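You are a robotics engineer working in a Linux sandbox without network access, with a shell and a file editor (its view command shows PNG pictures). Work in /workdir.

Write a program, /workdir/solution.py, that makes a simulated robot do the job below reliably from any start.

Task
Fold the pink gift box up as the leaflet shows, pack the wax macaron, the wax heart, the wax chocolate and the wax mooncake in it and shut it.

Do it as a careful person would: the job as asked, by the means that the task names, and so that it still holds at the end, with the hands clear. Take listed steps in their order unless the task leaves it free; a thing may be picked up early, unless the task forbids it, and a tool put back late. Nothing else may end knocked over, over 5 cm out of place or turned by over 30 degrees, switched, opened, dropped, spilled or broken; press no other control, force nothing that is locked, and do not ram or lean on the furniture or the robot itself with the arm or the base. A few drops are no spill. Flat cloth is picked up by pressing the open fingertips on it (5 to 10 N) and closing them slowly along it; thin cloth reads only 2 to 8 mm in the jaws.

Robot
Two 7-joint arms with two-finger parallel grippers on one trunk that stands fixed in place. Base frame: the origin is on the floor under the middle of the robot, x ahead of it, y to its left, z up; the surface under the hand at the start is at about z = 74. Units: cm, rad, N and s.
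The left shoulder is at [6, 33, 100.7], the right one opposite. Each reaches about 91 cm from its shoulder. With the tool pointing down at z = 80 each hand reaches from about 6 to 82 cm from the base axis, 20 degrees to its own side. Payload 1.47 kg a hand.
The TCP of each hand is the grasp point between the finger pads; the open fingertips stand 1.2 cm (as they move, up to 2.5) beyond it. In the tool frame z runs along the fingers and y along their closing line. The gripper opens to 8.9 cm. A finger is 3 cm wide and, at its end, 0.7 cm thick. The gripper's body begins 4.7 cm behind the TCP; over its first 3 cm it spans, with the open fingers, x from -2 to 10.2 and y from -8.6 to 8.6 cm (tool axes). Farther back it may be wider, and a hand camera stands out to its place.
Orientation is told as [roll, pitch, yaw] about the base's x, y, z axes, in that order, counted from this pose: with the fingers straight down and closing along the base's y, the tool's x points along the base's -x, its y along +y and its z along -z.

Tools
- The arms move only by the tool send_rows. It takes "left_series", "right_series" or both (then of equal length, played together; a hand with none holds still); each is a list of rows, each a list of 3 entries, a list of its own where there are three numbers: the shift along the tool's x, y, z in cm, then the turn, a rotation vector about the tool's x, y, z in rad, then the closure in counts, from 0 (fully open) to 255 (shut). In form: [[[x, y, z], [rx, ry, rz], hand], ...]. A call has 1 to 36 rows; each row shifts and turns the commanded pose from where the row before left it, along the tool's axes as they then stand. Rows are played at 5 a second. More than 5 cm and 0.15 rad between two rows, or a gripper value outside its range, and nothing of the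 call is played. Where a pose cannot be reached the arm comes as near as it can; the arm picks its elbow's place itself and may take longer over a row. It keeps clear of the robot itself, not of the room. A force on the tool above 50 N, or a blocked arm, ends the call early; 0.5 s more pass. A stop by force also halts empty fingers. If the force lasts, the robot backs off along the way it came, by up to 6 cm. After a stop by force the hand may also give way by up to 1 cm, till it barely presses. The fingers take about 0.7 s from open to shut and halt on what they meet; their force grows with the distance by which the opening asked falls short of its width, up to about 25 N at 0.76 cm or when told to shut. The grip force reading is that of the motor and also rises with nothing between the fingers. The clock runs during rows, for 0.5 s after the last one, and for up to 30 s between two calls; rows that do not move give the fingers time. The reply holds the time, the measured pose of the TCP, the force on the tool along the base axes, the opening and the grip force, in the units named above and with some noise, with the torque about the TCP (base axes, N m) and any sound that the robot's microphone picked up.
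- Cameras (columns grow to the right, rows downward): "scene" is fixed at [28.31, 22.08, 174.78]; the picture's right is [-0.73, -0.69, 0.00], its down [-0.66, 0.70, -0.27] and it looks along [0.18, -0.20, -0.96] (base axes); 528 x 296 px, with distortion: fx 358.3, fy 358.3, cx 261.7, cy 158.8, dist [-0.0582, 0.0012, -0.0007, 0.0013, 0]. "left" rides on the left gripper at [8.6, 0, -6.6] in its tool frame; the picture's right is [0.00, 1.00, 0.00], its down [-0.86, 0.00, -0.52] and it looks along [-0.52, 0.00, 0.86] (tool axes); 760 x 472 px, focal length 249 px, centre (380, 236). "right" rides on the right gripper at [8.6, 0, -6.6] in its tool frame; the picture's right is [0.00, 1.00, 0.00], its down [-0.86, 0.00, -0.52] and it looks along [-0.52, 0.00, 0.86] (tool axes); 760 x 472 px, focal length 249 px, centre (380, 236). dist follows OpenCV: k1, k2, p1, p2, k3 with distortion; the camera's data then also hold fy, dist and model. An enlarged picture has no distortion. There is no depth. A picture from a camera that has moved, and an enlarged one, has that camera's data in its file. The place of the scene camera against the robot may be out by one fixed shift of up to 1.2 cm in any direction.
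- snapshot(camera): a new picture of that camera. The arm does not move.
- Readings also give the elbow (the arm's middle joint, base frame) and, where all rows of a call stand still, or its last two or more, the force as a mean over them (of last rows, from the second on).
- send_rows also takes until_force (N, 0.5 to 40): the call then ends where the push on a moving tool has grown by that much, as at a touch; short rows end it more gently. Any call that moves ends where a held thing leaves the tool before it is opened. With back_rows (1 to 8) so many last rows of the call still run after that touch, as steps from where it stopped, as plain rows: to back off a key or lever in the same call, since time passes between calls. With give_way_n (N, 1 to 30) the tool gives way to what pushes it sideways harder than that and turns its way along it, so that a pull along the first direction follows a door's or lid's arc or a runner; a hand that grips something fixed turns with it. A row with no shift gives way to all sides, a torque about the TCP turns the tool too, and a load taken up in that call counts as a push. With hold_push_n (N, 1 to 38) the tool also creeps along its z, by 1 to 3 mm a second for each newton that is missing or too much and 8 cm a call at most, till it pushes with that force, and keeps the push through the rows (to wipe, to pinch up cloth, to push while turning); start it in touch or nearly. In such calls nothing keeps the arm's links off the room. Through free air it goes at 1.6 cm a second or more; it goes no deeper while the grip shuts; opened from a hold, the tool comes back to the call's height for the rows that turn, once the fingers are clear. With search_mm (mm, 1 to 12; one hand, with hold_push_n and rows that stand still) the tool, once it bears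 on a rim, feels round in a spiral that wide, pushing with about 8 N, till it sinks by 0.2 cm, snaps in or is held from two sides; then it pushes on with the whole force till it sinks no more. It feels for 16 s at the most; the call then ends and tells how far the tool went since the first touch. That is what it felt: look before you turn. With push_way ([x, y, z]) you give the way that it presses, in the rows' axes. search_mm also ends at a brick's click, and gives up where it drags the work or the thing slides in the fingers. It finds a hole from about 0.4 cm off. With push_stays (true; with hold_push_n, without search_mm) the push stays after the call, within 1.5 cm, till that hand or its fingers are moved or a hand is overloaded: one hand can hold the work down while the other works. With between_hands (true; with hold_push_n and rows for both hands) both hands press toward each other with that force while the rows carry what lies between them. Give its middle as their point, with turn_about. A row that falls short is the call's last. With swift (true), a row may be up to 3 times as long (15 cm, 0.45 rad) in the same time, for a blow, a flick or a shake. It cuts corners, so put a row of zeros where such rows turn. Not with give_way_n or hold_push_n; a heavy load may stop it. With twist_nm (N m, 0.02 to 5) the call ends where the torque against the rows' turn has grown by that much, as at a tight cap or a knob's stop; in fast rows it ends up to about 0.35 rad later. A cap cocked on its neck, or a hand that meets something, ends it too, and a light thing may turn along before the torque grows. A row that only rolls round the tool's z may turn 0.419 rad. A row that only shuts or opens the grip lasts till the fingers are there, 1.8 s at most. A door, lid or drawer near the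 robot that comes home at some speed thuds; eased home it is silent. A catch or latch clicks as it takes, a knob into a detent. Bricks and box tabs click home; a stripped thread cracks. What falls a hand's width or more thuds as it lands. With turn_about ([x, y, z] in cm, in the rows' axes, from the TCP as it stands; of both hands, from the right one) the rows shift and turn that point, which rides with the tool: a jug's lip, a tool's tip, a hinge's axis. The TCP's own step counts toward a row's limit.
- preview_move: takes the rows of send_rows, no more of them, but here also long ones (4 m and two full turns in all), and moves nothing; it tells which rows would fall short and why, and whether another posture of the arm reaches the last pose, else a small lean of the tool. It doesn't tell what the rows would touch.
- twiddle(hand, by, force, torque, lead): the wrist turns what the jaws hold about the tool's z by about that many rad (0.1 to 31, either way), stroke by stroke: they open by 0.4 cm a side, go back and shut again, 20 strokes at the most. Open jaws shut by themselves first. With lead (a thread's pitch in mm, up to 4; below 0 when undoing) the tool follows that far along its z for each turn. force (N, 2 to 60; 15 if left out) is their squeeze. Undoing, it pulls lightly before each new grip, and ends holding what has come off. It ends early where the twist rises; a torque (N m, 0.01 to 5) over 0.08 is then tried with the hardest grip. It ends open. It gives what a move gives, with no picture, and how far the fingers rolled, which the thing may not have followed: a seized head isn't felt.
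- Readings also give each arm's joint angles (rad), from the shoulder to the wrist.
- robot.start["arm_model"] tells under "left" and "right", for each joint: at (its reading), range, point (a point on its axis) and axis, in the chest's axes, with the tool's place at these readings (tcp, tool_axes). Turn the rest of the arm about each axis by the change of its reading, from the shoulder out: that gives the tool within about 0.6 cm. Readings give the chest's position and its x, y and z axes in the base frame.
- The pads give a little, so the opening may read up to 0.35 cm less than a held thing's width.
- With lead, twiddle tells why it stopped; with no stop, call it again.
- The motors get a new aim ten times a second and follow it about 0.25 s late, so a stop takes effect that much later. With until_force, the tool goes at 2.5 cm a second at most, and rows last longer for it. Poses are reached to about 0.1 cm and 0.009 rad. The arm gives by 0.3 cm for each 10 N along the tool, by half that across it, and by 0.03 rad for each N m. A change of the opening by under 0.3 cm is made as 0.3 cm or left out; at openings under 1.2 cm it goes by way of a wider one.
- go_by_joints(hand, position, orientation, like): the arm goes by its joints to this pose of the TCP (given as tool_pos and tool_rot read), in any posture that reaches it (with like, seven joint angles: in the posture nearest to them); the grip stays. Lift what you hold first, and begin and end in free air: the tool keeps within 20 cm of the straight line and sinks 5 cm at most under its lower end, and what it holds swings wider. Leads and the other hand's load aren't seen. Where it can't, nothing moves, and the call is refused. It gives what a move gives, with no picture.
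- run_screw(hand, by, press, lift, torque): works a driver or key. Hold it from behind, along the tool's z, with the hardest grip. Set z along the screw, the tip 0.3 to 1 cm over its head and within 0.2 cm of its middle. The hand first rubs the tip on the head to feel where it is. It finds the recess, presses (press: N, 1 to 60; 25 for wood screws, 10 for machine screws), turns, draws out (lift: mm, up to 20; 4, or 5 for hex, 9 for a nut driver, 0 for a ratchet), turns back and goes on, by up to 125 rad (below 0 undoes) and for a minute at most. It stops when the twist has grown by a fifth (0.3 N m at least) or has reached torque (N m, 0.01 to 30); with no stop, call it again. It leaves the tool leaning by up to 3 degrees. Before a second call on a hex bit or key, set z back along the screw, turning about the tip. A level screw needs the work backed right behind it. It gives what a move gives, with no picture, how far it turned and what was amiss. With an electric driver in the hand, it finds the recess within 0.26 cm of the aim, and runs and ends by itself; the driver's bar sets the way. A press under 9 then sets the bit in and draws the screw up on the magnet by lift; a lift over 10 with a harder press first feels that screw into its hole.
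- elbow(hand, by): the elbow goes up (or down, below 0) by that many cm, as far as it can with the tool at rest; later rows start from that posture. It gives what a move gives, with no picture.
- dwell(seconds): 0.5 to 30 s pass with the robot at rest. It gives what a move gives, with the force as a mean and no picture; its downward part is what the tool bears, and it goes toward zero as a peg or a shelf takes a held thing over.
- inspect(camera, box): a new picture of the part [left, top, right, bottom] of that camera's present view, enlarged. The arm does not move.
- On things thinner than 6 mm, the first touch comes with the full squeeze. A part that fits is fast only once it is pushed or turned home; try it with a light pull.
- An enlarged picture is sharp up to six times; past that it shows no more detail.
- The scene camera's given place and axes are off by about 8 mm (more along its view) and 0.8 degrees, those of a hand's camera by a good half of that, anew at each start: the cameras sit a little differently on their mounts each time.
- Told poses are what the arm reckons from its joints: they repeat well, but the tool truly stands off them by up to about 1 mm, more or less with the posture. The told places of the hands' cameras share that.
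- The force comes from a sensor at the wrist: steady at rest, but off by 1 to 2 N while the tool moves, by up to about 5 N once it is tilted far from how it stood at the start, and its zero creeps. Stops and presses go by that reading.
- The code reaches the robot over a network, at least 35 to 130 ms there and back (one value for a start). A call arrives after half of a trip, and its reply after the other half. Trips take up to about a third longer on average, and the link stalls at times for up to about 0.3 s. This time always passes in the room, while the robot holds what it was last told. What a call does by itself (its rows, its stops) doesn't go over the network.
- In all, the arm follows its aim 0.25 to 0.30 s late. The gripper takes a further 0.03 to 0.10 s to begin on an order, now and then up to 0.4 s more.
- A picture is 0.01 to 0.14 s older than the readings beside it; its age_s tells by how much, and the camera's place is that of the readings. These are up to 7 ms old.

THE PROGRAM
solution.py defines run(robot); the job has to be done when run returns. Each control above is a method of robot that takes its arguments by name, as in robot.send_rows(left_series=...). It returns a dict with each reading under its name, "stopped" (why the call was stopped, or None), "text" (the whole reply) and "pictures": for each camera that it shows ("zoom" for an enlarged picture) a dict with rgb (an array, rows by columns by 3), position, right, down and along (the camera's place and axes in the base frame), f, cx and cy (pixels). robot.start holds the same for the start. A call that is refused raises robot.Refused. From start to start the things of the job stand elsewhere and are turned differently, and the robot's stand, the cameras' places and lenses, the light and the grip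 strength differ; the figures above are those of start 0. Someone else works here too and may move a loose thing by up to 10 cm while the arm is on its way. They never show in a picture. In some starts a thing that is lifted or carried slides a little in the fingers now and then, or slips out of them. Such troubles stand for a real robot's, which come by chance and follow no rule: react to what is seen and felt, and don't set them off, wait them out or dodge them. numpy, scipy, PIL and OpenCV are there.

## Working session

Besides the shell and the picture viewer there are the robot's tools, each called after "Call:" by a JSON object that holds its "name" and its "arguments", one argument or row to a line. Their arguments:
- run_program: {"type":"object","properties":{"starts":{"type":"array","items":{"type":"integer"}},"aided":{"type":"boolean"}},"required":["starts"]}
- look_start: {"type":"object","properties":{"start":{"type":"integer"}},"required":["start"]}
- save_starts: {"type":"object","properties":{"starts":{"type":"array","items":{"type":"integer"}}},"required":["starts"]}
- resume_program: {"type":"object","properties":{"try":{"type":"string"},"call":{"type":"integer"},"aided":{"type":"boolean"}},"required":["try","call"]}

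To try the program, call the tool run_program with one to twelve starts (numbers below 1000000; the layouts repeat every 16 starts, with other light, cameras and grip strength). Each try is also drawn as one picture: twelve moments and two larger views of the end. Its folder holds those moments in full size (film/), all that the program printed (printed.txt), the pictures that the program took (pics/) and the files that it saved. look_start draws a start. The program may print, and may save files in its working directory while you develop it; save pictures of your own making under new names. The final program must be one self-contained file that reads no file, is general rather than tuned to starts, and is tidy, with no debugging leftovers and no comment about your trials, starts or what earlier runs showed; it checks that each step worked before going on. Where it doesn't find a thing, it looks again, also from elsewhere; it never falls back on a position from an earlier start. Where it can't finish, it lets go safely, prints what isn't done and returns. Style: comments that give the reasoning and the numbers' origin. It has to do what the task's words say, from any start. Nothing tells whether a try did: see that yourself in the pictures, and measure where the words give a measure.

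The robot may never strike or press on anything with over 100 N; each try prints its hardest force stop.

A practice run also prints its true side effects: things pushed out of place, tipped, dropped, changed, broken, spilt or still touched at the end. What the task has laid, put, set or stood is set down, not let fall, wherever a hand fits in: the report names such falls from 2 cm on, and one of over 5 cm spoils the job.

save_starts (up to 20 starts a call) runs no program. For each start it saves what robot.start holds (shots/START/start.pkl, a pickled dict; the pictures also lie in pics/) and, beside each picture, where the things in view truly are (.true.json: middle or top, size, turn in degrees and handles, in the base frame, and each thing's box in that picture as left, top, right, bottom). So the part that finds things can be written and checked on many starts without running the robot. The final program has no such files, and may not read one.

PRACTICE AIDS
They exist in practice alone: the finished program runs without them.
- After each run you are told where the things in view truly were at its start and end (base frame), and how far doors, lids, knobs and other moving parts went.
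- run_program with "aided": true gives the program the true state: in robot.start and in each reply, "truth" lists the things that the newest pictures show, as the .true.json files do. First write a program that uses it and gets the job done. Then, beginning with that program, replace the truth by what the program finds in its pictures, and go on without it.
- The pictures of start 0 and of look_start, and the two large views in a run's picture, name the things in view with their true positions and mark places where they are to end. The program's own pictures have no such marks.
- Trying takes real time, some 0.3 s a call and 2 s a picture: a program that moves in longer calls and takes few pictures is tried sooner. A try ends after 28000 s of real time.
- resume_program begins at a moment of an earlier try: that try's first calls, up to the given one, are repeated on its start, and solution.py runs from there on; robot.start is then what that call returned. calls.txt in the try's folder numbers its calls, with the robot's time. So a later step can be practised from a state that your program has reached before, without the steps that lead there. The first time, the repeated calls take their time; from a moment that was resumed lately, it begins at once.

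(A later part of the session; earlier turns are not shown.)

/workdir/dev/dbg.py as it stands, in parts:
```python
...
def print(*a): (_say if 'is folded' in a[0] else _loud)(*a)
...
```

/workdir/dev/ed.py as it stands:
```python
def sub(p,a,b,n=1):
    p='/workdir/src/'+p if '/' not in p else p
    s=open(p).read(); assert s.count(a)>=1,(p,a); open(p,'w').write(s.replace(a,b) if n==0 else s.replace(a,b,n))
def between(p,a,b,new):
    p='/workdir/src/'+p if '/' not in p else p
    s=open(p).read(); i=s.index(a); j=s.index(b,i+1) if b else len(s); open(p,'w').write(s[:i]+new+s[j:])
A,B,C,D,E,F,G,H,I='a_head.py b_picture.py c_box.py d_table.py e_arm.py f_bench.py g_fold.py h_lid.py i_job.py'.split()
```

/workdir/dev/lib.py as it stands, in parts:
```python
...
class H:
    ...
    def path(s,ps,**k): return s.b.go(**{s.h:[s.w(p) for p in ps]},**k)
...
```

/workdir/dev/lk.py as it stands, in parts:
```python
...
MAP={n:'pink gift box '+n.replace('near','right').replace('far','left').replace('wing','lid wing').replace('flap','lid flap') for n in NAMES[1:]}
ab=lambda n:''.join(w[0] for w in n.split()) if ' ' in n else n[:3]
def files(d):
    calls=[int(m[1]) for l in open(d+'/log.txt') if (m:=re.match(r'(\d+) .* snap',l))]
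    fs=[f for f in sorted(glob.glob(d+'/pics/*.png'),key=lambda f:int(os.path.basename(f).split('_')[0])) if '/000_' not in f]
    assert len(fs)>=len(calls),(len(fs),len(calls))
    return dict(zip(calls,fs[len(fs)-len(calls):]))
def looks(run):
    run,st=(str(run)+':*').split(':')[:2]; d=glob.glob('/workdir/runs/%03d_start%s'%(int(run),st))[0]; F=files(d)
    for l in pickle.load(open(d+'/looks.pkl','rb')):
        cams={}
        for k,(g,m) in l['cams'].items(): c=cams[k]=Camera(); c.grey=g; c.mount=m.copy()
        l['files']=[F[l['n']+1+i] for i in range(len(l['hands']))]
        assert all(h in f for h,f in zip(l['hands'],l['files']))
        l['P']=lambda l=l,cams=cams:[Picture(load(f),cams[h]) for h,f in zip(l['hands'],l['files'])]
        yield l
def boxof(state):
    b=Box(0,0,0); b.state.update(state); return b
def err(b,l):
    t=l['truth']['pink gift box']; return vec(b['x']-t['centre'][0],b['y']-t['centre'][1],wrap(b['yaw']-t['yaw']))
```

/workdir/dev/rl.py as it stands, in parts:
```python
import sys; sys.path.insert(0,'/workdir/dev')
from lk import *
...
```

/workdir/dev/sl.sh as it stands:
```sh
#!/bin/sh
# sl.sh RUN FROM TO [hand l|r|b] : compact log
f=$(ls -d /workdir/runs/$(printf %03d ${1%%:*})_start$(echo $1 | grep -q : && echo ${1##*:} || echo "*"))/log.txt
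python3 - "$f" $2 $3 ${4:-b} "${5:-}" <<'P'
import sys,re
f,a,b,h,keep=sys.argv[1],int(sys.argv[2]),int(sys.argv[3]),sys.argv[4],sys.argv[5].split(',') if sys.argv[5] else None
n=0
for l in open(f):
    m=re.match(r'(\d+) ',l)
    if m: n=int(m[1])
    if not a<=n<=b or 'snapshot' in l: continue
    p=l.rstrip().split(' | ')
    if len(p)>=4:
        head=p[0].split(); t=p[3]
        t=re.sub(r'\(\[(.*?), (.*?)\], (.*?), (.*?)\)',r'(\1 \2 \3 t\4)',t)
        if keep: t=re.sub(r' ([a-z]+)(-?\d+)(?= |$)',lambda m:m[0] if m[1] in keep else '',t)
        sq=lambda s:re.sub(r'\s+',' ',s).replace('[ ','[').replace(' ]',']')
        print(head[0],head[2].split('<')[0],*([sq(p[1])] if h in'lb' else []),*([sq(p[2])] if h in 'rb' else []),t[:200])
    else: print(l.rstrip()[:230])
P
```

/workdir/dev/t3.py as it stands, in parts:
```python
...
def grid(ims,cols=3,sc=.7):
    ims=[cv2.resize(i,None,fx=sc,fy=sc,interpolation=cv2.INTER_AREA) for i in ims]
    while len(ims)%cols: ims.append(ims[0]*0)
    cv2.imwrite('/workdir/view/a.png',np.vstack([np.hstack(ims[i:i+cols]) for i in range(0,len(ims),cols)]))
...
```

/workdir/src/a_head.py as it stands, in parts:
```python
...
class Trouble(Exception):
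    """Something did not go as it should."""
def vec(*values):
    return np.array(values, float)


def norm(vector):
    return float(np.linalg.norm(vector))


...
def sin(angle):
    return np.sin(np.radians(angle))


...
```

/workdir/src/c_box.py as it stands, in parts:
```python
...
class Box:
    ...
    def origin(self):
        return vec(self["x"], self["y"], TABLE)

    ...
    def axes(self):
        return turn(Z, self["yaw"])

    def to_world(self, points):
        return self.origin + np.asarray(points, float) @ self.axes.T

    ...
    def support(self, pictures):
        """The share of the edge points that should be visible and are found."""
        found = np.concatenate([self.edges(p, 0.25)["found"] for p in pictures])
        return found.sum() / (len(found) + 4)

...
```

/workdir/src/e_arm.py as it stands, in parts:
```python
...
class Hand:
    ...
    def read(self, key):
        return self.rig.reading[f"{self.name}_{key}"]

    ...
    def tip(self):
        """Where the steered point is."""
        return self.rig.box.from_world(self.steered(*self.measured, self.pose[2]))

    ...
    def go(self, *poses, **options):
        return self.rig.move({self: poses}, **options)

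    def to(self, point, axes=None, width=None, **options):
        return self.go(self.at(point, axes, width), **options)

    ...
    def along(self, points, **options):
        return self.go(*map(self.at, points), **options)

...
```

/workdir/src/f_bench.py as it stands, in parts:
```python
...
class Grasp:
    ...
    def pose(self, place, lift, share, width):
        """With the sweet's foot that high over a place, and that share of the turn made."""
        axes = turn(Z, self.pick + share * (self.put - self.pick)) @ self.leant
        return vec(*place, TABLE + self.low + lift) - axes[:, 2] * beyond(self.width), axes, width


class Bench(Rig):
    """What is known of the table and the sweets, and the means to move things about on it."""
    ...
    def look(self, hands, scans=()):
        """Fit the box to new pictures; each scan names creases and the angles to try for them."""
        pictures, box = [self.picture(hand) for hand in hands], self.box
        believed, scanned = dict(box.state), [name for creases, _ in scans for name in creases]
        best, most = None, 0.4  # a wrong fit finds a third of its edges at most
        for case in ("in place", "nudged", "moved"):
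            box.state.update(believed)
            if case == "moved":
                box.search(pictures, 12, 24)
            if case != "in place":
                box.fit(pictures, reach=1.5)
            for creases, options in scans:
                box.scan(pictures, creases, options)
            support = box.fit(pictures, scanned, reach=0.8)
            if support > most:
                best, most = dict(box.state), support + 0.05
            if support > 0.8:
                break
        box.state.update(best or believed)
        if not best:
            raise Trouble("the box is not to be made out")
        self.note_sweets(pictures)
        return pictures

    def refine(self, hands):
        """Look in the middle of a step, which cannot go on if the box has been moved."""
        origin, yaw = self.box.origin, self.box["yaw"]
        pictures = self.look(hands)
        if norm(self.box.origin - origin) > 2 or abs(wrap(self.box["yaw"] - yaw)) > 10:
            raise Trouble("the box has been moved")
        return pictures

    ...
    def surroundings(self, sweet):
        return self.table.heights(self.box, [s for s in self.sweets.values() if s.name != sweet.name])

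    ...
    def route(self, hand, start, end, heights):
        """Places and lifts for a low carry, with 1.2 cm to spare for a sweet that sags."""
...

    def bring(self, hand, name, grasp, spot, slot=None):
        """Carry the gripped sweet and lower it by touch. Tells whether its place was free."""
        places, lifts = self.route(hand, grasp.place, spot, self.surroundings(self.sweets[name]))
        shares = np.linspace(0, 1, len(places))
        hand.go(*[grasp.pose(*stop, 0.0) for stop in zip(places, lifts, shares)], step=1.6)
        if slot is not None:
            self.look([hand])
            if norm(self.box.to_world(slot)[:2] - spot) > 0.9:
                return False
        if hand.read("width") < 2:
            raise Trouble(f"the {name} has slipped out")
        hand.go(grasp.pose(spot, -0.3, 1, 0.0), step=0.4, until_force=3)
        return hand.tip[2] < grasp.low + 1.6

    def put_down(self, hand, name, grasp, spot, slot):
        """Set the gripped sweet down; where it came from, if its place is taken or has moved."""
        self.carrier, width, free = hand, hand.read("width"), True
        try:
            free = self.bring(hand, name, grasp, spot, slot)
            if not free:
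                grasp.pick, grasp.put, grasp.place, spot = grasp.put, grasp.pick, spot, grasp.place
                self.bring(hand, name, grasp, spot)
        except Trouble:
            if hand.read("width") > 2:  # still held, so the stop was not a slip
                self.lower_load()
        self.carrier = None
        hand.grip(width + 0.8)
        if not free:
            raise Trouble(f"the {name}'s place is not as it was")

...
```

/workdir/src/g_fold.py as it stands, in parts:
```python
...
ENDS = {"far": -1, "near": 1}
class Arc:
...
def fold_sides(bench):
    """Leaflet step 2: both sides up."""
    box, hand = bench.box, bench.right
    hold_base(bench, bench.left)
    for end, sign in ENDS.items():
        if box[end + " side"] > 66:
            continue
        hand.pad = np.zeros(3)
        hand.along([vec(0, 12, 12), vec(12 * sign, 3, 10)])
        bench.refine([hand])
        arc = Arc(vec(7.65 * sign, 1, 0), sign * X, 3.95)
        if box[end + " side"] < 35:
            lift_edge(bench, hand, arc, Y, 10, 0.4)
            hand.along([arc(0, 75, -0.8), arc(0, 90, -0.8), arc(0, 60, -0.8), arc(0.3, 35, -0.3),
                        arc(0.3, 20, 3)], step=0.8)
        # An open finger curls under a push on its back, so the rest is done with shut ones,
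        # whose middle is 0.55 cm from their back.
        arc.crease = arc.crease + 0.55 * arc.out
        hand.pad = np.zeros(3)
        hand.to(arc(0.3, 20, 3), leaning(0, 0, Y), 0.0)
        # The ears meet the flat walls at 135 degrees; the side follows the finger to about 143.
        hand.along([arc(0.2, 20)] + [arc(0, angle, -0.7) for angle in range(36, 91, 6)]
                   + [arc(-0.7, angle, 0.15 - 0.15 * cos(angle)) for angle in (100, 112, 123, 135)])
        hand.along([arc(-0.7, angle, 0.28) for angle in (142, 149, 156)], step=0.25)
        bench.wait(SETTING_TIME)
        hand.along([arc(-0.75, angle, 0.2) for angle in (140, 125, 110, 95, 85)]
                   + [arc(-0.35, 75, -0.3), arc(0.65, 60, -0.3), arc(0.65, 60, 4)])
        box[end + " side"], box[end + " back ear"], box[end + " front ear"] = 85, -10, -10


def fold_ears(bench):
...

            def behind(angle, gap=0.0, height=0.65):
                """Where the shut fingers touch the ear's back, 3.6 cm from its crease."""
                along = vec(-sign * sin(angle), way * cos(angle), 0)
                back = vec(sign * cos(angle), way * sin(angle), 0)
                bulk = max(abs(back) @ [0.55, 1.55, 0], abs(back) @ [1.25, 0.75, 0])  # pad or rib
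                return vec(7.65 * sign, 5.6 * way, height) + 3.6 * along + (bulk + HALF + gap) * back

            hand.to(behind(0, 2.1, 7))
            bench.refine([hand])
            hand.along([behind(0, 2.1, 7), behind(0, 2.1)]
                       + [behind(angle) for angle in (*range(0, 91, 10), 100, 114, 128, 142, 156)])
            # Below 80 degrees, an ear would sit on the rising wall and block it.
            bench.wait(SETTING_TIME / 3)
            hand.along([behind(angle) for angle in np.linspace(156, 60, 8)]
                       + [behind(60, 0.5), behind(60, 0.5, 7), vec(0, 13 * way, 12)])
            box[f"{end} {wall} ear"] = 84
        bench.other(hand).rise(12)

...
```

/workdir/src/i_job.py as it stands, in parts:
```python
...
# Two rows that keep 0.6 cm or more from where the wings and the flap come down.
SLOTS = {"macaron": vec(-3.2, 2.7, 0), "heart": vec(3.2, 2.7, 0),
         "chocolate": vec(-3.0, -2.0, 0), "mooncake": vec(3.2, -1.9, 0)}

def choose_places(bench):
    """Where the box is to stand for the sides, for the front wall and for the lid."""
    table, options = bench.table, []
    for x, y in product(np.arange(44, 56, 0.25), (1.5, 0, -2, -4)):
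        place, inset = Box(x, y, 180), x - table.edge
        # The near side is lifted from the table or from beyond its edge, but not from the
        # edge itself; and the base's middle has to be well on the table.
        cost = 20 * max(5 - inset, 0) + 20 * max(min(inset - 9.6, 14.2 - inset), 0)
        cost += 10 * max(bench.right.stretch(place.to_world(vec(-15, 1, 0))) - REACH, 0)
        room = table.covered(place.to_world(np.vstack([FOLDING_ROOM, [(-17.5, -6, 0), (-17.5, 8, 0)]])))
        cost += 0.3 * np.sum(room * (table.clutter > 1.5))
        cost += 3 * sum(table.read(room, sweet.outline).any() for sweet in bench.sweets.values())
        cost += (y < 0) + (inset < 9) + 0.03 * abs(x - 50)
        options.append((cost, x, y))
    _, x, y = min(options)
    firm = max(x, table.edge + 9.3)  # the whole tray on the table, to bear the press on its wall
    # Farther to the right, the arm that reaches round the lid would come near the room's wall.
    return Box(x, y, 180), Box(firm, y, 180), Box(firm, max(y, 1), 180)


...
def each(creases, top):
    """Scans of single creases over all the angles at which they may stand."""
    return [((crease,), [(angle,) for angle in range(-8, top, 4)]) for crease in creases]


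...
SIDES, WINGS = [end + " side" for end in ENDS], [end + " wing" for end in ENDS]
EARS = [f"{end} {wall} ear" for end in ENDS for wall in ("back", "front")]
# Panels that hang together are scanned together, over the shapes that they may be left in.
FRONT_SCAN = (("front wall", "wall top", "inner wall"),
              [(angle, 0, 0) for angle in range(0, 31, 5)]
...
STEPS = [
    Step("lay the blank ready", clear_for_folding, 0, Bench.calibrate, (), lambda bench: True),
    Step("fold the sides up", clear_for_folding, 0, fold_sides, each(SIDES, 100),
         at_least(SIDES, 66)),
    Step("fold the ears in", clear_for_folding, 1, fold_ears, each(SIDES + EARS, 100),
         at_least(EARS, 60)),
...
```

```bash
cd /workdir; python3 - <<'E'
import sys; sys.path.insert(0,'/workdir/dev')
from ed import *
sub(I,'''FRONT_SCAN = (''','''SIDE_SCANS = [((f"{end} side", f"{end} back ear", f"{end} front ear"),
               [(angle, 0, 0) for angle in range(0, 36, 4)]
               + [(angle, ear, ear) for angle in range(36, 100, 4) for ear in (-6, -16, -26)])
              for end in ENDS]
FRONT_SCAN = (''')
sub(I,'fold_sides, each(SIDES, 100),','fold_sides, SIDE_SCANS,')
sub(F,'''            if support > 0.8:
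                break''','''            if support > (0.9 if scans and case == "in place" else 0.8):
                break''')
sub(G,'''            hand.to(behind(0, 2.1, 7))
            bench.refine([hand])
            hand.along([behind(0, 2.1, 7), behind(0, 2.1)]''','''            # The ear was bent outward while its side was folded, by up to 28 degrees.
            gap = max(2.1, 0.7 - 4.5 * sin(box[f"{end} {wall} ear"]))
            hand.to(behind(0, gap, 7))
            bench.refine([hand])
            hand.along([behind(0, gap, 7), behind(0, gap)]''')
sub(G,'= 85, -10, -10','= 85, -16, -16')
E
cat > dev/ev.py <<'E'
from rl import *
from multiprocessing import Pool
def job(run):
    out=[]
    for l in looks(run):
        key=[n for c,_ in l['scans'] for n in c]
        if not key: continue
        scans=SIDE_SCANS if key==SIDES else [s.scans for s in STEPS if [n for c,_ in s.scans for n in c]==key][0]
        be=Bench.__new__(Bench); b=be.box=boxof(l['before']); P=l['P'](); it=iter(P); t=time.time()
        if key==SIDES:
            for k in EARS:
                if b[k]<0: b[k]=-16
        be.picture=lambda h:next(it); be.note_sweets=lambda p:0
        try: be.look(l['hands'],scans)
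        except Trouble as e: out.append((run,l['n'],'FAIL')); continue
        d={k:b[k]-l['truth'][MAP[k]]['now'] for c,_ in scans for k in c if MAP[k] in l['truth']}
        w=max(d,key=lambda k:abs(d[k])); e=err(b,l)
        if abs(d[w])>7 or abs(e[:2]).max()>.3 or b.support(P)<.8: out.append((run,l['n'],'s%.2f'%b.support(P),e.round(2),ab(w),round(b[w]),round(b[w]-d[w]),'%.0fs'%(time.time()-t)))
    return out
if __name__=='__main__':
    runs=[f'{int(d.split("/")[-1][:3])}:{d.split("start")[1]}' for a in sys.argv[1:] for d in glob.glob(f'/workdir/runs/{a}_start*')]
    for o in Pool(4).map(job,runs):
        for x in o: print(*x)
E
cd dev; nproc; time python3 ev.py 083 075
```

```text
2
83:10 410 s0.92 [ 0.08  0.15 -0.22] bw 44 0 3s
83:10 614 s0.75 [ 0.23 -0.05  0.22] fla 86 85 5s
83:15 332 s0.92 [ 0.08 -0.01 -0.78] bw 45 0 3s
83:15 517 s0.80 [ 0.09 -0.04 -0.05] bw 85 87 4s
83:4 395 s0.88 [ 0.05  0.07 -0.07] bw 45 0 7s
83:4 656 s0.76 [0.16 0.08 0.82] bw 84 87 5s
83:13 107 s0.96 [ 0.09 -0.03  0.58] fbe 2 -7 3s
83:13 407 s0.92 [ 0.05 -0.04  0.48] bw 44 0 3s
83:12 344 s0.93 [0.01 0.01 0.49] bw 44 0 3s
83:12 566 s0.76 [ 0.09 -0.14  0.49] fla 86 84 4s
83:7 397 s0.92 [0.12 0.02 0.52] bw 45 0 3s
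83:7 581 s0.78 [ 0.29 -0.07  0.18] fla 86 84 3s
83:11 410 s0.91 [ 0.09 -0.06  0.63] bw 45 0 3s
83:6 344 s0.90 [ 0.01  0.11 -0.1 ] bw 44 0 3s
75:9 340 s0.95 [ 0.14  0.04 -0.08] iw 29 21 1s
75:9 490 s0.91 [ 0.08  0.03 -0.45] bw 45 0 1s
75:6 360 s0.91 [-0.02  0.08 -0.1 ] bw 44 0 3s
75:0 391 s0.91 [ 0.04 -0.02  0.05] bw 45 0 3s
75:0 572 s0.77 [ 0.17 -0.08  0.11] fla 86 84 3s
75:3 556 s0.90 [-0.01 -0.   -0.31] bw 45 0 3s
75:3 738 s0.76 [0.06 0.01 0.25] fla 86 84 2s
75:5 162 s0.96 [-0.14  0.08 -0.57] fbe 3 -8 7s
75:5 421 s0.89 [-0.02  0.09  0.02] bw 44 0 6s
real	2m9.212s
user	4m13.252s
sys	0m0.517s
```

```bash
cd /workdir; grep '^##\|^carried' runs/083_start6/log.txt | cut -c1-220 | tail -32; sh dev/sl.sh 83:6 440 470 l none | cut -c1-170
```

```text
## survey edge 43.0 [ 58.87   0.73 180.37] mac[56.9 24.2][0. 0.] hea[70.2 27.6][-0.2  0.4] cho[ 62.4 -31.2][-0.2 -0.1] moo[ 55.  -28.8][-0.1  0.1]
## places [(52.0, 0.0), (52.3, 0.0), (52.3, 1.0)]
##   ! 94 drag_up:1281<<genexpr>:1291 stopped in row 1 (right hand): the held thing left the tool; the commanded pose is now the measured one
## look 126 stand_by:956 s0.96 [52.29 -0.04 -0.61] err [-0.11  0.06 -0.61] fs86/86 ns86/85
## look 172 stand_by:956 s0.95 [51.99 -0.   -0.54] err [-0.11 -0.   -0.54] fs78/78 ns79/79 fbe88/88 ffe90/88 nbe89/89 nfe91/90
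## look 214 stand_by:956 s0.93 [51.72 -0.19 -0.6 ] err [-0.08  0.01 -0.6 ] fw49/47 wt12/13 iw-1/1
## look 275 stand_by:956 s0.86 [51.51  0.26  2.17] err [-0.09  0.06 -0.83] fw89/89 wt88/90 iw90/89
## plan 277 right chocolate [ 62.3 -31.2] -> [57.6 12.4] pick 82 put 176 lean 0
carried mac[56.9 24.4][-0.   0.2] hea[70.4 27.6][-0.   0.4] cho[57.3 12.4][-0.2  0.1] moo[ 55.  -28.7][-0.1  0.2]
## plan 300 right mooncake [ 54.9 -28.9] -> [47.6 12.4] pick 34 put 32 lean 0
carried mac[57.  24.2][0.1 0. ] hea[70.4 27.6][-0.   0.4] cho[57.3 12.3][-0.2  0. ] moo[47.4 12.4][-0.2  0.1]
## look 346 stand_by:956 s0.90 [51.51  0.21  1.9 ] err [ 0.01  0.11 -0.1 ] bw44/0 lid1/1
## look 405 stand_by:956 s0.91 [51.5   0.23  1.21] err [ 0.    0.13 -0.79] bw38/44 lid2/0 fw98/97 nw99/98 fla37/38
## plan 406 left macaron [57.  24.3] -> [54.8 -2.4] pick 90 put 91 lean 0
carried mac[54.9 -2.5][ 0.1 -0.1] hea[70.3 27.5][-0.1  0.3] cho[57.4 12.4][-0.1  0.1] moo[47.5 12.4][-0.1  0.1]
## plan 421 left heart [70.3 27.5] -> [48.4 -2.6] pick 25 put 91 lean 0
carried mac[54.9 -2.6][ 0.  -0.2] hea[48.  -2.2][-0.4 -0.2] cho[57.4 12.4][-0.1  0.1] moo[47.5 12.5][-0.1  0.2]
## plan 437 left chocolate [57.4 12.4] -> [54.5  2.2] pick 86 put 91 lean 0
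carried mac[54.9 -2.6][-0.  -0.2] hea[47.9 -2.2][-0.5 -0.2] cho[54.5  2. ][ 0. -0.] moo[47.5 12.4][-0.1  0.1]
## plan 452 left mooncake [47.5 12.4] -> [48.3  1.9] pick 63 put 91 lean 12
## Trying again, since the mooncake's place is not as it was
## plan 475 left mooncake [47.5 12.4] -> [48.3  2. ] pick 93 put 91 lean 0
## Trying again, since the mooncake's place is not as it was
## plan 498 left mooncake [47.5 12.4] -> [48.3  1.9] pick 93 put 91 lean 0
## Trying again, since the mooncake's place is not as it was
## plan 521 left mooncake [47.5 12.4] -> [48.3  1.9] pick 93 put 91 lean 0
## plan 527 left mooncake [51.4 13.7] -> [48.3  1.9] pick 96 put 91 lean 0
## plan 531 left mooncake [55.3 15. ] -> [48.3  1.9] pick 99 put 91 lean 0
## Trying again, since the mooncake's place is not as it was
## Stopped, since it did not work in four tries. Not done: pack the sweets; shut the lid.
## end calls 556 clock 1011.3 real 881
441 pick_up:1142 l [-6.25 -12.14 5.68] F[0.2 0.3 0.2] w6.40 (51.6 0.1 -178.0 t0)
443 pick_up:1142 l [-6.3 -12.16 3.39] F[-0. -0.2 -0.3] w6.40 (51.6 0.1 -178.0 t0)
444 pick_up:1143 l [-6.3 -12.13 0.73] F[0. 0.1 -0.4] w6.40 (51.6 0.1 -178.0 t0)
445 grip:649 l [-6.29 -12.14 0.25] F[-0. 0. -0.3] w4.81 (51.6 0.1 -178.0 t0)
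446 bring:1155 l [-3.03 -1.95 5.66] F[-0.1 -0.1 -0.9] w4.81 (51.6 0.1 -178.0 t0)
look 447 bring:1157<put_down:1169 s0.79 [51.55  0.04  1.36] err [-0.05 -0.06 -0.64]
448 bring:1162 l [-3.03 -2.01 0.53] F[0.1 -0.1 -0.4] w4.81 (51.6 0.1 -178.0 t0)
449 grip:649 l [-2.99 -2.09 0.81] F[-0.2 -0. -0.5] w5.60 (51.6 0.1 -178.0 t0)
450 rise:700 l [-3.08 -2.05 9.05] F[-0.1 0. -0.6] w5.60 (51.6 0.1 -178.0 t0)
451 carry:1205 l [-1.52 2.89 12.92] F[-0.3 -0.2 -0.7] w0.00 (51.6 0.1 -178.0 t0)
look 452 carry:1206<pack:1688 s0.93 [51.53  0.11  1.43] err [-0.07  0.01 -0.57]
carried mac[54.9 -2.6][-0.  -0.2] hea[47.9 -2.2][-0.5 -0.2] cho[54.5  2. ][ 0. -0.] moo[47.5 12.4][-0.1  0.1]
## plan 452 left mooncake [47.5 12.4] -> [48.3  1.9] pick 63 put 91 lean 12
453 swing:706 l [3.68 -12.34 12.68] F[-0.2 0.2 -0.3] w0.00 (51.6 0.1 -178.0 t0)
454 swing:710 l [3.71 -12.27 12.99] F[-0.1 0.1 -0.3] w5.72 (51.6 0.1 -178.0 t0)
456 pick_up:1142 l [3.71 -12.27 5.89] F[-0.1 0.1 -0.2] w5.72 (51.6 0.1 -178.0 t0)
458 pick_up:1142 l [3.68 -12.23 3.58] F[-0.1 0.1 -0.1] w5.72 (51.6 0.1 -178.0 t0)
459 pick_up:1143 l [3.66 -12.25 0.95] F[-0.2 0.3 -0.2] w5.72 (51.6 0.1 -178.0 t0)
460 grip:649 l [3.66 -12.35 0.61] F[0. 0.1 -0.2] w4.08 (51.6 0.1 -178.0 t0)
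461 bring:1155 l [3.18 -1.83 6.1] F[-0.1 0.1 -0.6] w4.08 (51.6 0.1 -178.0 t0)
look 462 bring:1157<put_down:1169 s0.73 [51.55  0.07  1.34] err [-0.05 -0.03 -0.66]
463 bring:1162 l [3.21 -1.91 2.69] F[-0.2 -0.1 0.3] w4.08 (51.6 0.1 -178.0 t0)
464 bring:1155 l [3.81 -12.35 1.92] F[0.1 -0.1 -0.4] w4.08 (51.6 0.1 -178.0 t0)
465 bring:1162 l [3.76 -12.36 0.61] F[0. 0.1 0.3] w4.08 (51.6 0.1 -178.0 t0)
466 grip:649 l [3.77 -12.34 0.75] F[0.1 0. -0.3] w4.92 (51.6 0.1 -178.0 t0)
## Trying again, since the mooncake's place is not as it was
467 grip:649 l [3.8 -12.28 1.04] F[0.1 -0. -0.3] w6.44 (51.6 0.1 -178.0 t0)
468 let_go:1748 l [4.43 -11.14 6.87] F[-0. -0.2 -0.6] w6.44 (51.6 0.1 -178.0 t0)
469 rise:700 l [4.37 -11.14 13.99] F[0.1 -0.1 -0.3] w6.44 (51.6 0.1 -178.0 t0)
470 swing:706 l [0.01 -4.21 16.4] F[-0.3 -0.5 -0.7] w6.44 (51.6 0.1 -178.0 t0)
```

```bash
cd /workdir; cat > dev/pv.py <<'E'
import sys; sys.path.insert(0,'/workdir/dev')
from lk import *
run,st=sys.argv[1].split(':'); d=glob.glob('/workdir/runs/%03d_start%s'%(int(run),st))[0]; F=files(d)
grid([cv2.putText(np.clip(cv2.imread(F[int(n)])*1.2,0,255).astype(np.uint8),n,(4,20),0,.7,(0,0,255),2) for n in sys.argv[2].split(',')],2,float(sys.argv[3]) if len(sys.argv)>3 else .85)
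E
python3 dev/pv.py 83:6 452,462,485,536; sh dev/sl.sh 83:6 483 488 l none | cut -c1-170;  sh dev/sl.sh 83:6 520 546 l none | cut -c1-170
```

```text
483 grip:649 l [3.84 -12.36 0.32] F[-0. -0.1 -0.4] w4.08 (51.6 0.1 -178.0 t0)
484 bring:1155 l [3.21 -1.89 5.77] F[-0. 0. -0.7] w4.08 (51.6 0.1 -178.0 t0)
look 485 bring:1157<put_down:1169 s0.80 [51.57  0.03  1.54] err [-0.03 -0.07 -0.46]
486 bring:1162 l [3.18 -1.96 2.43] F[-0.5 0. -0.] w4.08 (51.6 0.1 -178.0 t0)
487 bring:1155 l [3.71 -12.61 1.54] F[-0.2 0.1 -0.6] w4.08 (51.6 0.1 -178.0 t0)
488 bring:1162 l [3.76 -12.54 0.32] F[-0.2 -0.1 -0.3] w4.08 (51.6 0.1 -178.0 t0)
look 520 stand_by:956 s0.90 [51.53  0.12  1.43] err [-0.07  0.02 -0.57]
521 swing:706 l [0.03 -3.89 15.99] F[-0.4 -0.1 -0.8] w0.00 (51.6 0.1 -178.0 t0)
## plan 521 left mooncake [47.5 12.4] -> [48.3  1.9] pick 93 put 91 lean 0
522 swing:706 l [3.72 -12.36 12.33] F[-0. -0.2 -0.6] w0.00 (51.6 0.1 -178.0 t0)
523 swing:710 l [3.71 -12.37 12.64] F[-0.1 -0.1 -0.5] w5.79 (51.6 0.1 -178.0 t0)
525 pick_up:1142 l [3.72 -12.39 5.66] F[-0.3 0.1 -0.3] w5.83 (51.6 0.1 -178.0 t0)
527 rise:700 l [3.75 -12.36 8.98] F[0.1 -0.1 -0.6] w5.79 (51.6 0.1 -178.0 t0)
## plan 527 left mooncake [51.4 13.7] -> [48.3  1.9] pick 96 put 91 lean 0
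528 rise:700 l [3.72 -12.39 11.99] F[-0.1 -0.1 -0.8] w5.79 (51.6 0.1 -178.0 t0)
529 swing:706 l [-0.27 -13.59 12.64] F[-0.2 -0.2 -0.8] w5.79 (51.6 0.1 -178.0 t0)
530 swing:710 l [-0.24 -13.59 12.61] F[-0. 0. -0.5] w5.79 (51.6 0.1 -178.0 t0)
## plan 531 left mooncake [55.3 15. ] -> [48.3  1.9] pick 99 put 91 lean 0
532 swing:706 l [-4.1 -14.81 12.61] F[-0.2 -0.1 -0.3] w5.79 (51.6 0.1 -178.0 t0)
533 swing:710 l [-4.06 -14.81 12.62] F[0.1 0. -0.4] w5.79 (51.6 0.1 -178.0 t0)
535 pick_up:1142 l [-4.15 -14.8 5.61] F[-0.1 0.2 -0.2] w5.79 (51.6 0.1 -178.0 t0)
537 pick_up:1142 l [-4.07 -14.8 3.24] F[0.2 0.2 -0.4] w5.79 (51.6 0.1 -178.0 t0)
538 pick_up:1143 l [-4.07 -14.79 0.6] F[-0.2 -0.3 -0.3] w5.79 (51.6 0.1 -178.0 t0)
539 grip:649 l [-4.05 -14.8 0.3] F[-0.1 -0.1 -0.2] w4.08 (51.6 0.1 -178.0 t0)
540 bring:1155 l [3.24 -1.85 5.72] F[-0.1 0. -0.4] w4.08 (51.6 0.1 -178.0 t0)
look 541 bring:1157<put_down:1169 s0.80 [51.56  0.02  1.53] err [-0.04 -0.08 -0.47]
542 bring:1162 l [3.17 -2.03 2.4] F[-0.3 -0.2 0.1] w4.08 (51.6 0.1 -178.0 t0)
543 bring:1155 l [-4.09 -14.84 1.58] F[-0.4 0.2 -0.5] w4.08 (51.6 0.1 -178.0 t0)
544 bring:1162 l [-4.14 -14.83 0.29] F[-0. -0.2 -0.1] w4.08 (51.6 0.1 -178.0 t0)
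545 grip:649 l [-4.14 -14.83 0.43] F[-0. -0.1 -0.3] w4.85 (51.6 0.1 -178.0 t0)
## Trying again, since the mooncake's place is not as it was
546 grip:649 l [-4.14 -14.82 0.71] F[-0. -0.1 -0.3] w6.37 (51.6 0.1 -178.0 t0)
```

View /workdir/view/a.png

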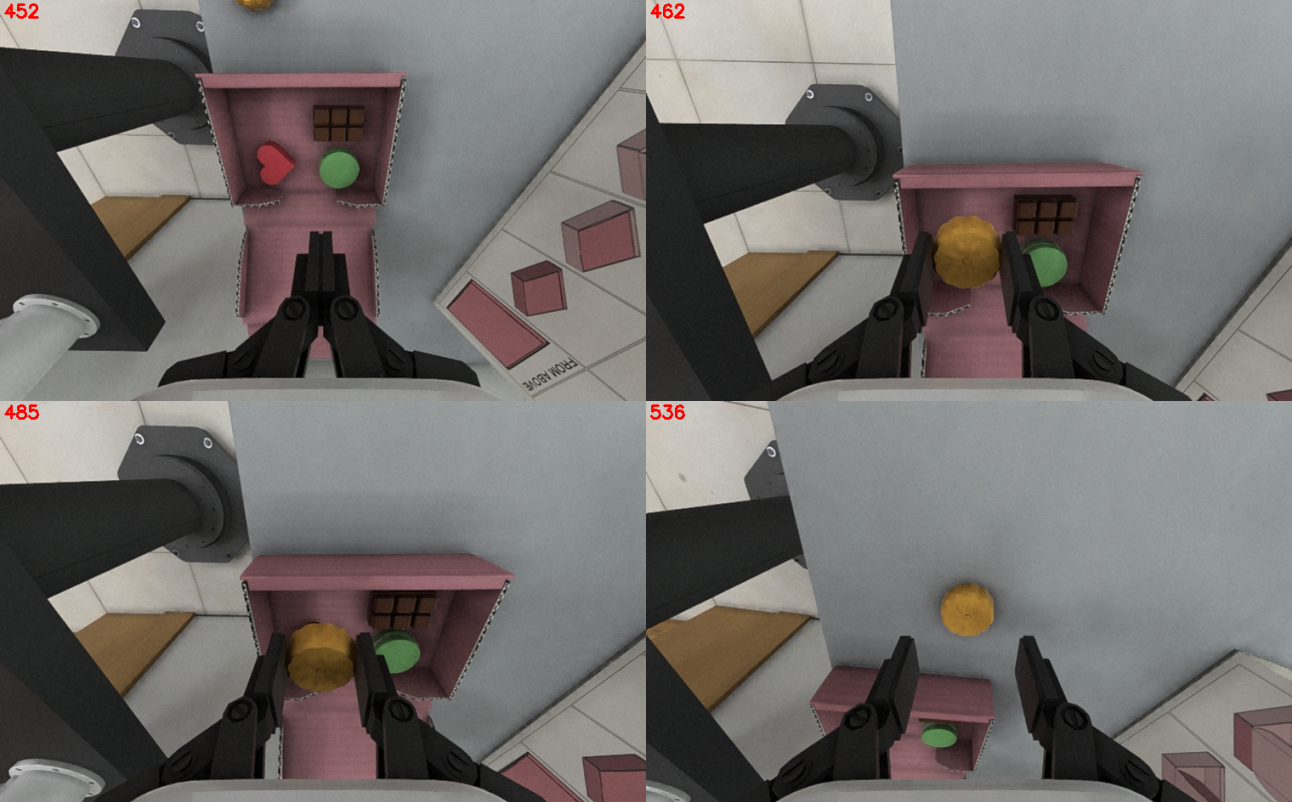

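```bash
cd /workdir; python3 - <<'E'
import sys; sys.path.insert(0,'/workdir/dev')
from ed import *
between(F,'''    def bring(self''','''    def put_down(''','''    def landing(self, slot):
        """Where to come down for a slot: midway between the front wall and what lies behind."""
        behind = [5.45]  # the back ears
        for sweet in self.sweets.values():
            u, v = ((sweet.outline - self.box.origin[:2]) @ self.box.axes[:2, :2]).T
            if sweet.packed and abs(u.mean() - slot[0]) < 4 and v.mean() > slot[1] + 2:
                behind.append(v.min())
        return vec(slot[0], np.clip((min(behind) - 5.05) / 2, slot[1] - 0.8, slot[1]), 0)

    def bring(self, hand, name, grasp, spot, slot=None):
        """Carry the gripped sweet and lower it by touch. Tells whether its place was free."""
        places, lifts = self.route(hand, grasp.place, spot, self.surroundings(self.sweets[name]))
        shares = np.linspace(0, 1, len(places))
        hand.go(*[grasp.pose(*stop, 0.0) for stop in zip(places, lifts, shares)], step=1.6)
        if slot is not None:
            self.look([hand])
            if norm(self.box.to_world(slot)[:2] - spot) > 0.9:
                return False
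            landing = self.landing(slot)
            spot = self.box.to_world(landing)[:2]
            hand.go(grasp.pose(spot, lifts[-1], 1, 0.0))
        if hand.read("width") < 2:
            raise Trouble(f"the {name} has slipped out")
        hand.go(grasp.pose(spot, -0.3, 1, 0.0), step=0.4, until_force=3)
        if hand.tip[2] > grasp.low + 1.6:
            return False
        if slot is not None:  # just clear of the floor, it may nudge a neighbour aside
            hand.along([hand.goal + 0.2 * Z, hand.goal + 0.2 * Z + slot - landing], step=0.3)
        return True

''')
between(I,'''SLOTS = {''','''

def choose_places''','''SLOTS = {"macaron": vec(-3.2, 3.0, 0), "heart": vec(3.2, 3.0, 0),
         "chocolate": vec(-3.0, -1.9, 0), "mooncake": vec(3.2, -1.7, 0)}
''')
E
sed -n 1,16p src/i_job.py; sh dev/sl.sh 83:4 560 600 b bw,lid,fla | cut -c1-200; python3 dev/pv.py 83:4 591
```

```text
# ---------------------------------------------------------------------------- the job

# The floor plan of the flat blank with the fingers that work round it.
FOLDING_ROOM = np.array([(u, v, 0) for u, v in mirrored(
    [(3, -17.8), (8.3, -15.3), (12.6, -10.8), (14.6, -4), (14.6, 5), (12.6, 10), (11.3, 20), (6.4, 24.8)])])
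# Two rows that keep 0.6 cm or more from where the wings and the flap come down.
SLOTS = {"macaron": vec(-3.2, 3.0, 0), "heart": vec(3.2, 3.0, 0),
         "chocolate": vec(-3.0, -1.9, 0), "mooncake": vec(3.2, -1.7, 0)}


def choose_places(bench):
    """Where the box is to stand for the sides, for the front wall and for the lid."""
    table, options = bench.table, []
    for x, y in product(np.arange(44, 56, 0.25), (1.5, 0, -2, -4)):
560 step:1611 l [1.03 -8.66 6.08] F[0. -3. 0.6] w0.00 r [-1.06 2.41 5.71] F[0.5 3.4 4.] w4.49 (52.4 1.9 180.0 t0) bw89 lid61 fla45
561 step:1611 l [1. -8.36 5.38] F[-0.7 -3.3 0.3] w0.00 r [-1.09 2.42 5.69] F[0.4 3.3 4.2] w4.49 (52.4 1.9 180.0 t0) bw86 lid65 fla54
562 step:1611 l [1.02 -8.13 4.85] F[-0.4 -4.2 0.3] w0.00 r [-1.1 2.3 5.64] F[0.5 3.2 5.2] w4.55 (52.4 1.9 -180.0 t0) bw83 lid70 fla58
563 step:1611 l [1.01 -7.68 4.49] F[0.2 -4.6 0.] w0.00 r [-1.15 2.33 5.66] F[0.9 3.1 6.2] w4.59 (52.5 1.8 -180.0 t0) bw82 lid70 fla68
564 step:1611 l [1. -7.19 4.49] F[-0.3 -4.5 0.] w0.00 r [-1.14 2.37 5.72] F[0.8 3. 8.] w4.65 (52.5 1.8 -179.0 t0) bw82 lid68 fla77
565 step:1611 l [1. -6.74 4.39] F[-0.7 -4.4 0.] w0.00 r [-1.16 2.34 5.81] F[1.9 3.7 9.8] w4.65 (52.5 1.8 -179.0 t0) bw81 lid68 fla85
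566 step:1611 l [0.98 -6.29 4.41] F[-0.7 -4.6 -0.1] w0.00 r [-1.17 2.38 5.84] F[2.5 3.7 12.7] w4.69 (52.5 1.7 -179.0 t0) bw81 lid67 fla93
567 step:1611 l [1.03 -6.31 4.33] F[-0.5 -3.9 -0.1] w0.00 r [-1.23 2.32 5.75] F[2.1 4. 15.2] w4.72 (52.5 1.7 -179.0 t0) bw81 lid68 fla89
568 step:1611 l [1.04 -6.33 4.32] F[-0.5 -4.3 -0.2] w0.00 r [-1.25 2.3 5.71] F[3.6 4.5 18.7] w4.75 (52.6 1.7 -179.0 t0) bw81 lid68 fla89
569 step:1611 l [1.03 -6.25 4.27] F[-0.8 -3.8 0.] w0.00 r [-1.33 2.26 5.61] F[3.7 4.4 20.4] w4.85 (52.6 1.7 -179.0 t0) bw82 lid69 fla89
570 step:1611 l [1.03 -6.27 4.26] F[-0.6 -3.9 0.] w0.00 r [-1.37 2.21 5.53] F[3.4 3.8 23.5] w4.92 (52.6 1.7 -179.0 t0) bw82 lid69 fla89
571 step:1611 l [1. -6.24 4.26] F[-0.2 -4. -0.1] w0.00 r [-1.47 2.27 5.24] F[0.8 3.6 21.7] w4.92 (52.6 1.7 -179.0 t0) bw82 lid69 fla86
572 step:1611 l [0.97 -6.09 4.34] F[0. -1.3 0.6] w0.00 r [-1.32 2.55 4.36] F[-0.1 2.4 3.] w4.59 (52.6 1.7 -179.0 t0) bw80 lid66 fla72 stopped in row 1 (right hand): the held thing left the tool; the c
##   ! 572 step:1611<shut_lid:1623 stopped in row 1 (right hand): the held thing left the tool; the commanded pose is now the measured one
573 step:1611 l [0.96 -6.13 4.31] F[0.1 -1.2 2.] w0.00 r [-1.28 2.44 4.14] F[-2.6 2.8 7.8] w4.79 (52.6 1.7 -179.0 t0) bw80 lid67 fla71
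574 step:1611 l [0.94 -6.12 4.29] F[1.1 -2.5 3.8] w0.00 r [-1.26 2.4 4.13] F[-1.9 4.4 4.9] w4.75 (52.6 1.7 -179.0 t0) bw80 lid67 fla68
575 step:1611 l [0.94 -6.13 4.28] F[1.3 -2.7 3.9] w0.00 r [-1.27 2.36 4.15] F[-2.7 5.2 2.7] w4.75 (52.6 1.7 -179.0 t0) bw82 lid65 fla70
576 step:1611 l [0.87 -6.16 4.34] F[0.6 -2. 4.9] w0.00 r [-1.16 2.2 4.35] F[-2.5 4.6 1.7] w4.65 (52.6 1.8 -180.0 t0) bw86 lid60 fla74
577 step:1611 l [0.87 -6.17 4.34] F[0.6 -2.2 5.] w0.00 r [-1.12 2.1 4.5] F[-1.8 4.5 0.7] w4.59 (52.6 1.8 -180.0 t0) bw89 lid56 fla78
578 shut_lid:1624 l [1.03 -9.1 4.54] F[0.1 0.1 0.] w0.00 r [-1.03 1.84 4.79] F[-0.5 2.4 3.2] w4.52 (52.5 2.7 -179.0 t0) bw91 lid54 fla49 stopped in row 2 (right hand): the held thing left the tool; th
##   ! 578 shut_lid:1624 stopped in row 2 (right hand): the held thing left the tool; the commanded pose is now the measured one
579 shut_lid:1624 l [1.03 -9.09 4.53] F[0. 0. 0.1] w0.00 r [-1.05 1.86 4.81] F[-1. 2.1 2.6] w4.49 (52.5 2.9 -179.0 t0) bw91 lid55 fla49
580 step:1611 l [1.01 -9.48 4.95] F[0.1 0.1 0.1] w0.00 r [-1.05 2.08 4.69] F[-0.3 2.4 5.6] w4.49 (52.5 3.1 -179.0 t0) bw91 lid61 fla49
581 step:1611 l [1. -9.49 4.96] F[-0.1 -0. -0.1] w0.00 r [-1.05 2.04 4.61] F[1.2 2.3 7.8] w4.52 (52.5 3.1 -179.0 t0) bw91 lid64 fla49
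582 step:1611 l [1.01 -9.49 4.95] F[-0.3 -0.3 0.] w0.00 r [-1.06 2.12 4.56] F[1.2 2.1 10.3] w4.55 (52.5 3.1 -179.0 t0) bw91 lid64 fla49
583 step:1611 l [1.01 -9.5 4.95] F[-0.3 -0.7 -0.1] w0.00 r [-1.08 2.1 4.53] F[2.2 1.8 13.4] w4.65 (52.5 3.1 -179.0 t0) bw91 lid64 fla49
584 step:1611 l [1.01 -9.51 4.96] F[-0.5 -0.8 0.] w0.00 r [-1.11 2.06 4.51] F[3.1 1.4 16.4] w4.72 (52.6 3.1 -179.0 t0) bw91 lid65 fla48
585 shut_lid:1628 l [1. -9.47 4.95] F[0. 0. 0.1] w0.00 r [-0.95 3.83 6.41] F[-0.5 1.1 -0.] w4.22 (52.4 4.9 -180.0 t0) bw62 lid42
586 rise:700 l [0.99 -9.48 4.94] F[-0.1 -0. 0.1] w0.00 r [-0.95 3.89 11.83] F[-0.6 0.9 -0.2] w4.22 (52.4 4.9 -180.0 t0) lid41 fla48
587 rise:700 l [0.99 -9.48 4.95] F[0.3 -0.1 0.2] w0.00 r [-0.99 3.88 19.83] F[-0.6 1. 0.1] w4.22 (52.4 4.9 -180.0 t0) lid38 fla48
588 swing:706 l [1. -9.46 4.94] F[0. -0.2 0.1] w0.00 r [10.38 29.05 23.64] F[-1.8 0.8 0.3] w4.22 (52.4 4.9 -180.0 t0) bw51
589 swing:710 l [0.99 -9.48 4.95] F[0. 0. 0.] w0.00 r [10.36 31.17 23.55] F[-1.6 1. 0.6] w0.00 (52.4 4.9 -180.0 t0) bw51
590 shut_lid:1633 l [-0.04 -5.63 7.95] F[0.1 0. -0.2] w0.00 r [10.36 31.17 23.55] F[-1.6 1.2 0.6] w0.00 (52.4 4.9 -180.0 t0) lid38 fla48
## Trying again, since the box is not to be made out
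592 let_go:1748 l [0.03 -5.57 13.99] F[0.3 0. -0.2] w0.00 r [10.36 31.16 23.56] F[-1.5 1.1 0.6] w0.00 (52.4 4.9 -180.0 t0) lid38 fla48
593 swing:706 l [0.03 -7.96 12.03] F[0.2 0. -0.1] w0.00 r [10.35 31.17 23.55] F[-1.6 1.1 0.5] w0.00 (52.4 4.9 -180.0 t0) lid38 fla48
594 swing:706 l [0.03 -7.97 12.01] F[0.1 0. -0.1] w0.00 r [0.02 12.02 12.02] F[-1.7 1.2 0.6] w0.00 (52.4 4.9 -180.0 t0) lid38 fla48
## look 596 stand_by:956 s0.84 [52.47  4.92  0.19] err [0.07 0.02 0.19] bw52/51 lid37/38 fla49/48
597 swing:706 l [1.03 -10.08 12.04] F[0.3 0.1 -0.5] w0.00 r [0.11 15.75 12.01] F[-1.7 1. 0.6] w0.00 (52.4 4.9 -180.0 t0) bw51 lid38 fla48
598 press:721 l [0.95 -6.25 5.66] F[-0. 0.4 0.1] w0.00 r [0.11 15.76 12.01] F[-1.8 1. 0.5] w0.00 (52.4 4.9 -180.0 t0) lid38 fla48
599 press:723 l [0.96 -6.3 4.08] F[0.1 -0.8 0.1] w0.00 r [0.12 15.76 12.01] F[-1.8 1.1 0.5] w0.00 (52.4 4.9 -180.0 t0) lid38 fla48
600 bear_down:732 l [0.94 -6.26 4.07] F[1.8 -0.5 7.9] w0.00 r [0.13 15.76 12.02] F[-1.8 1. 0.6] w0.00 (52.4 4.9 -180.0 t0) lid38 fla48
```

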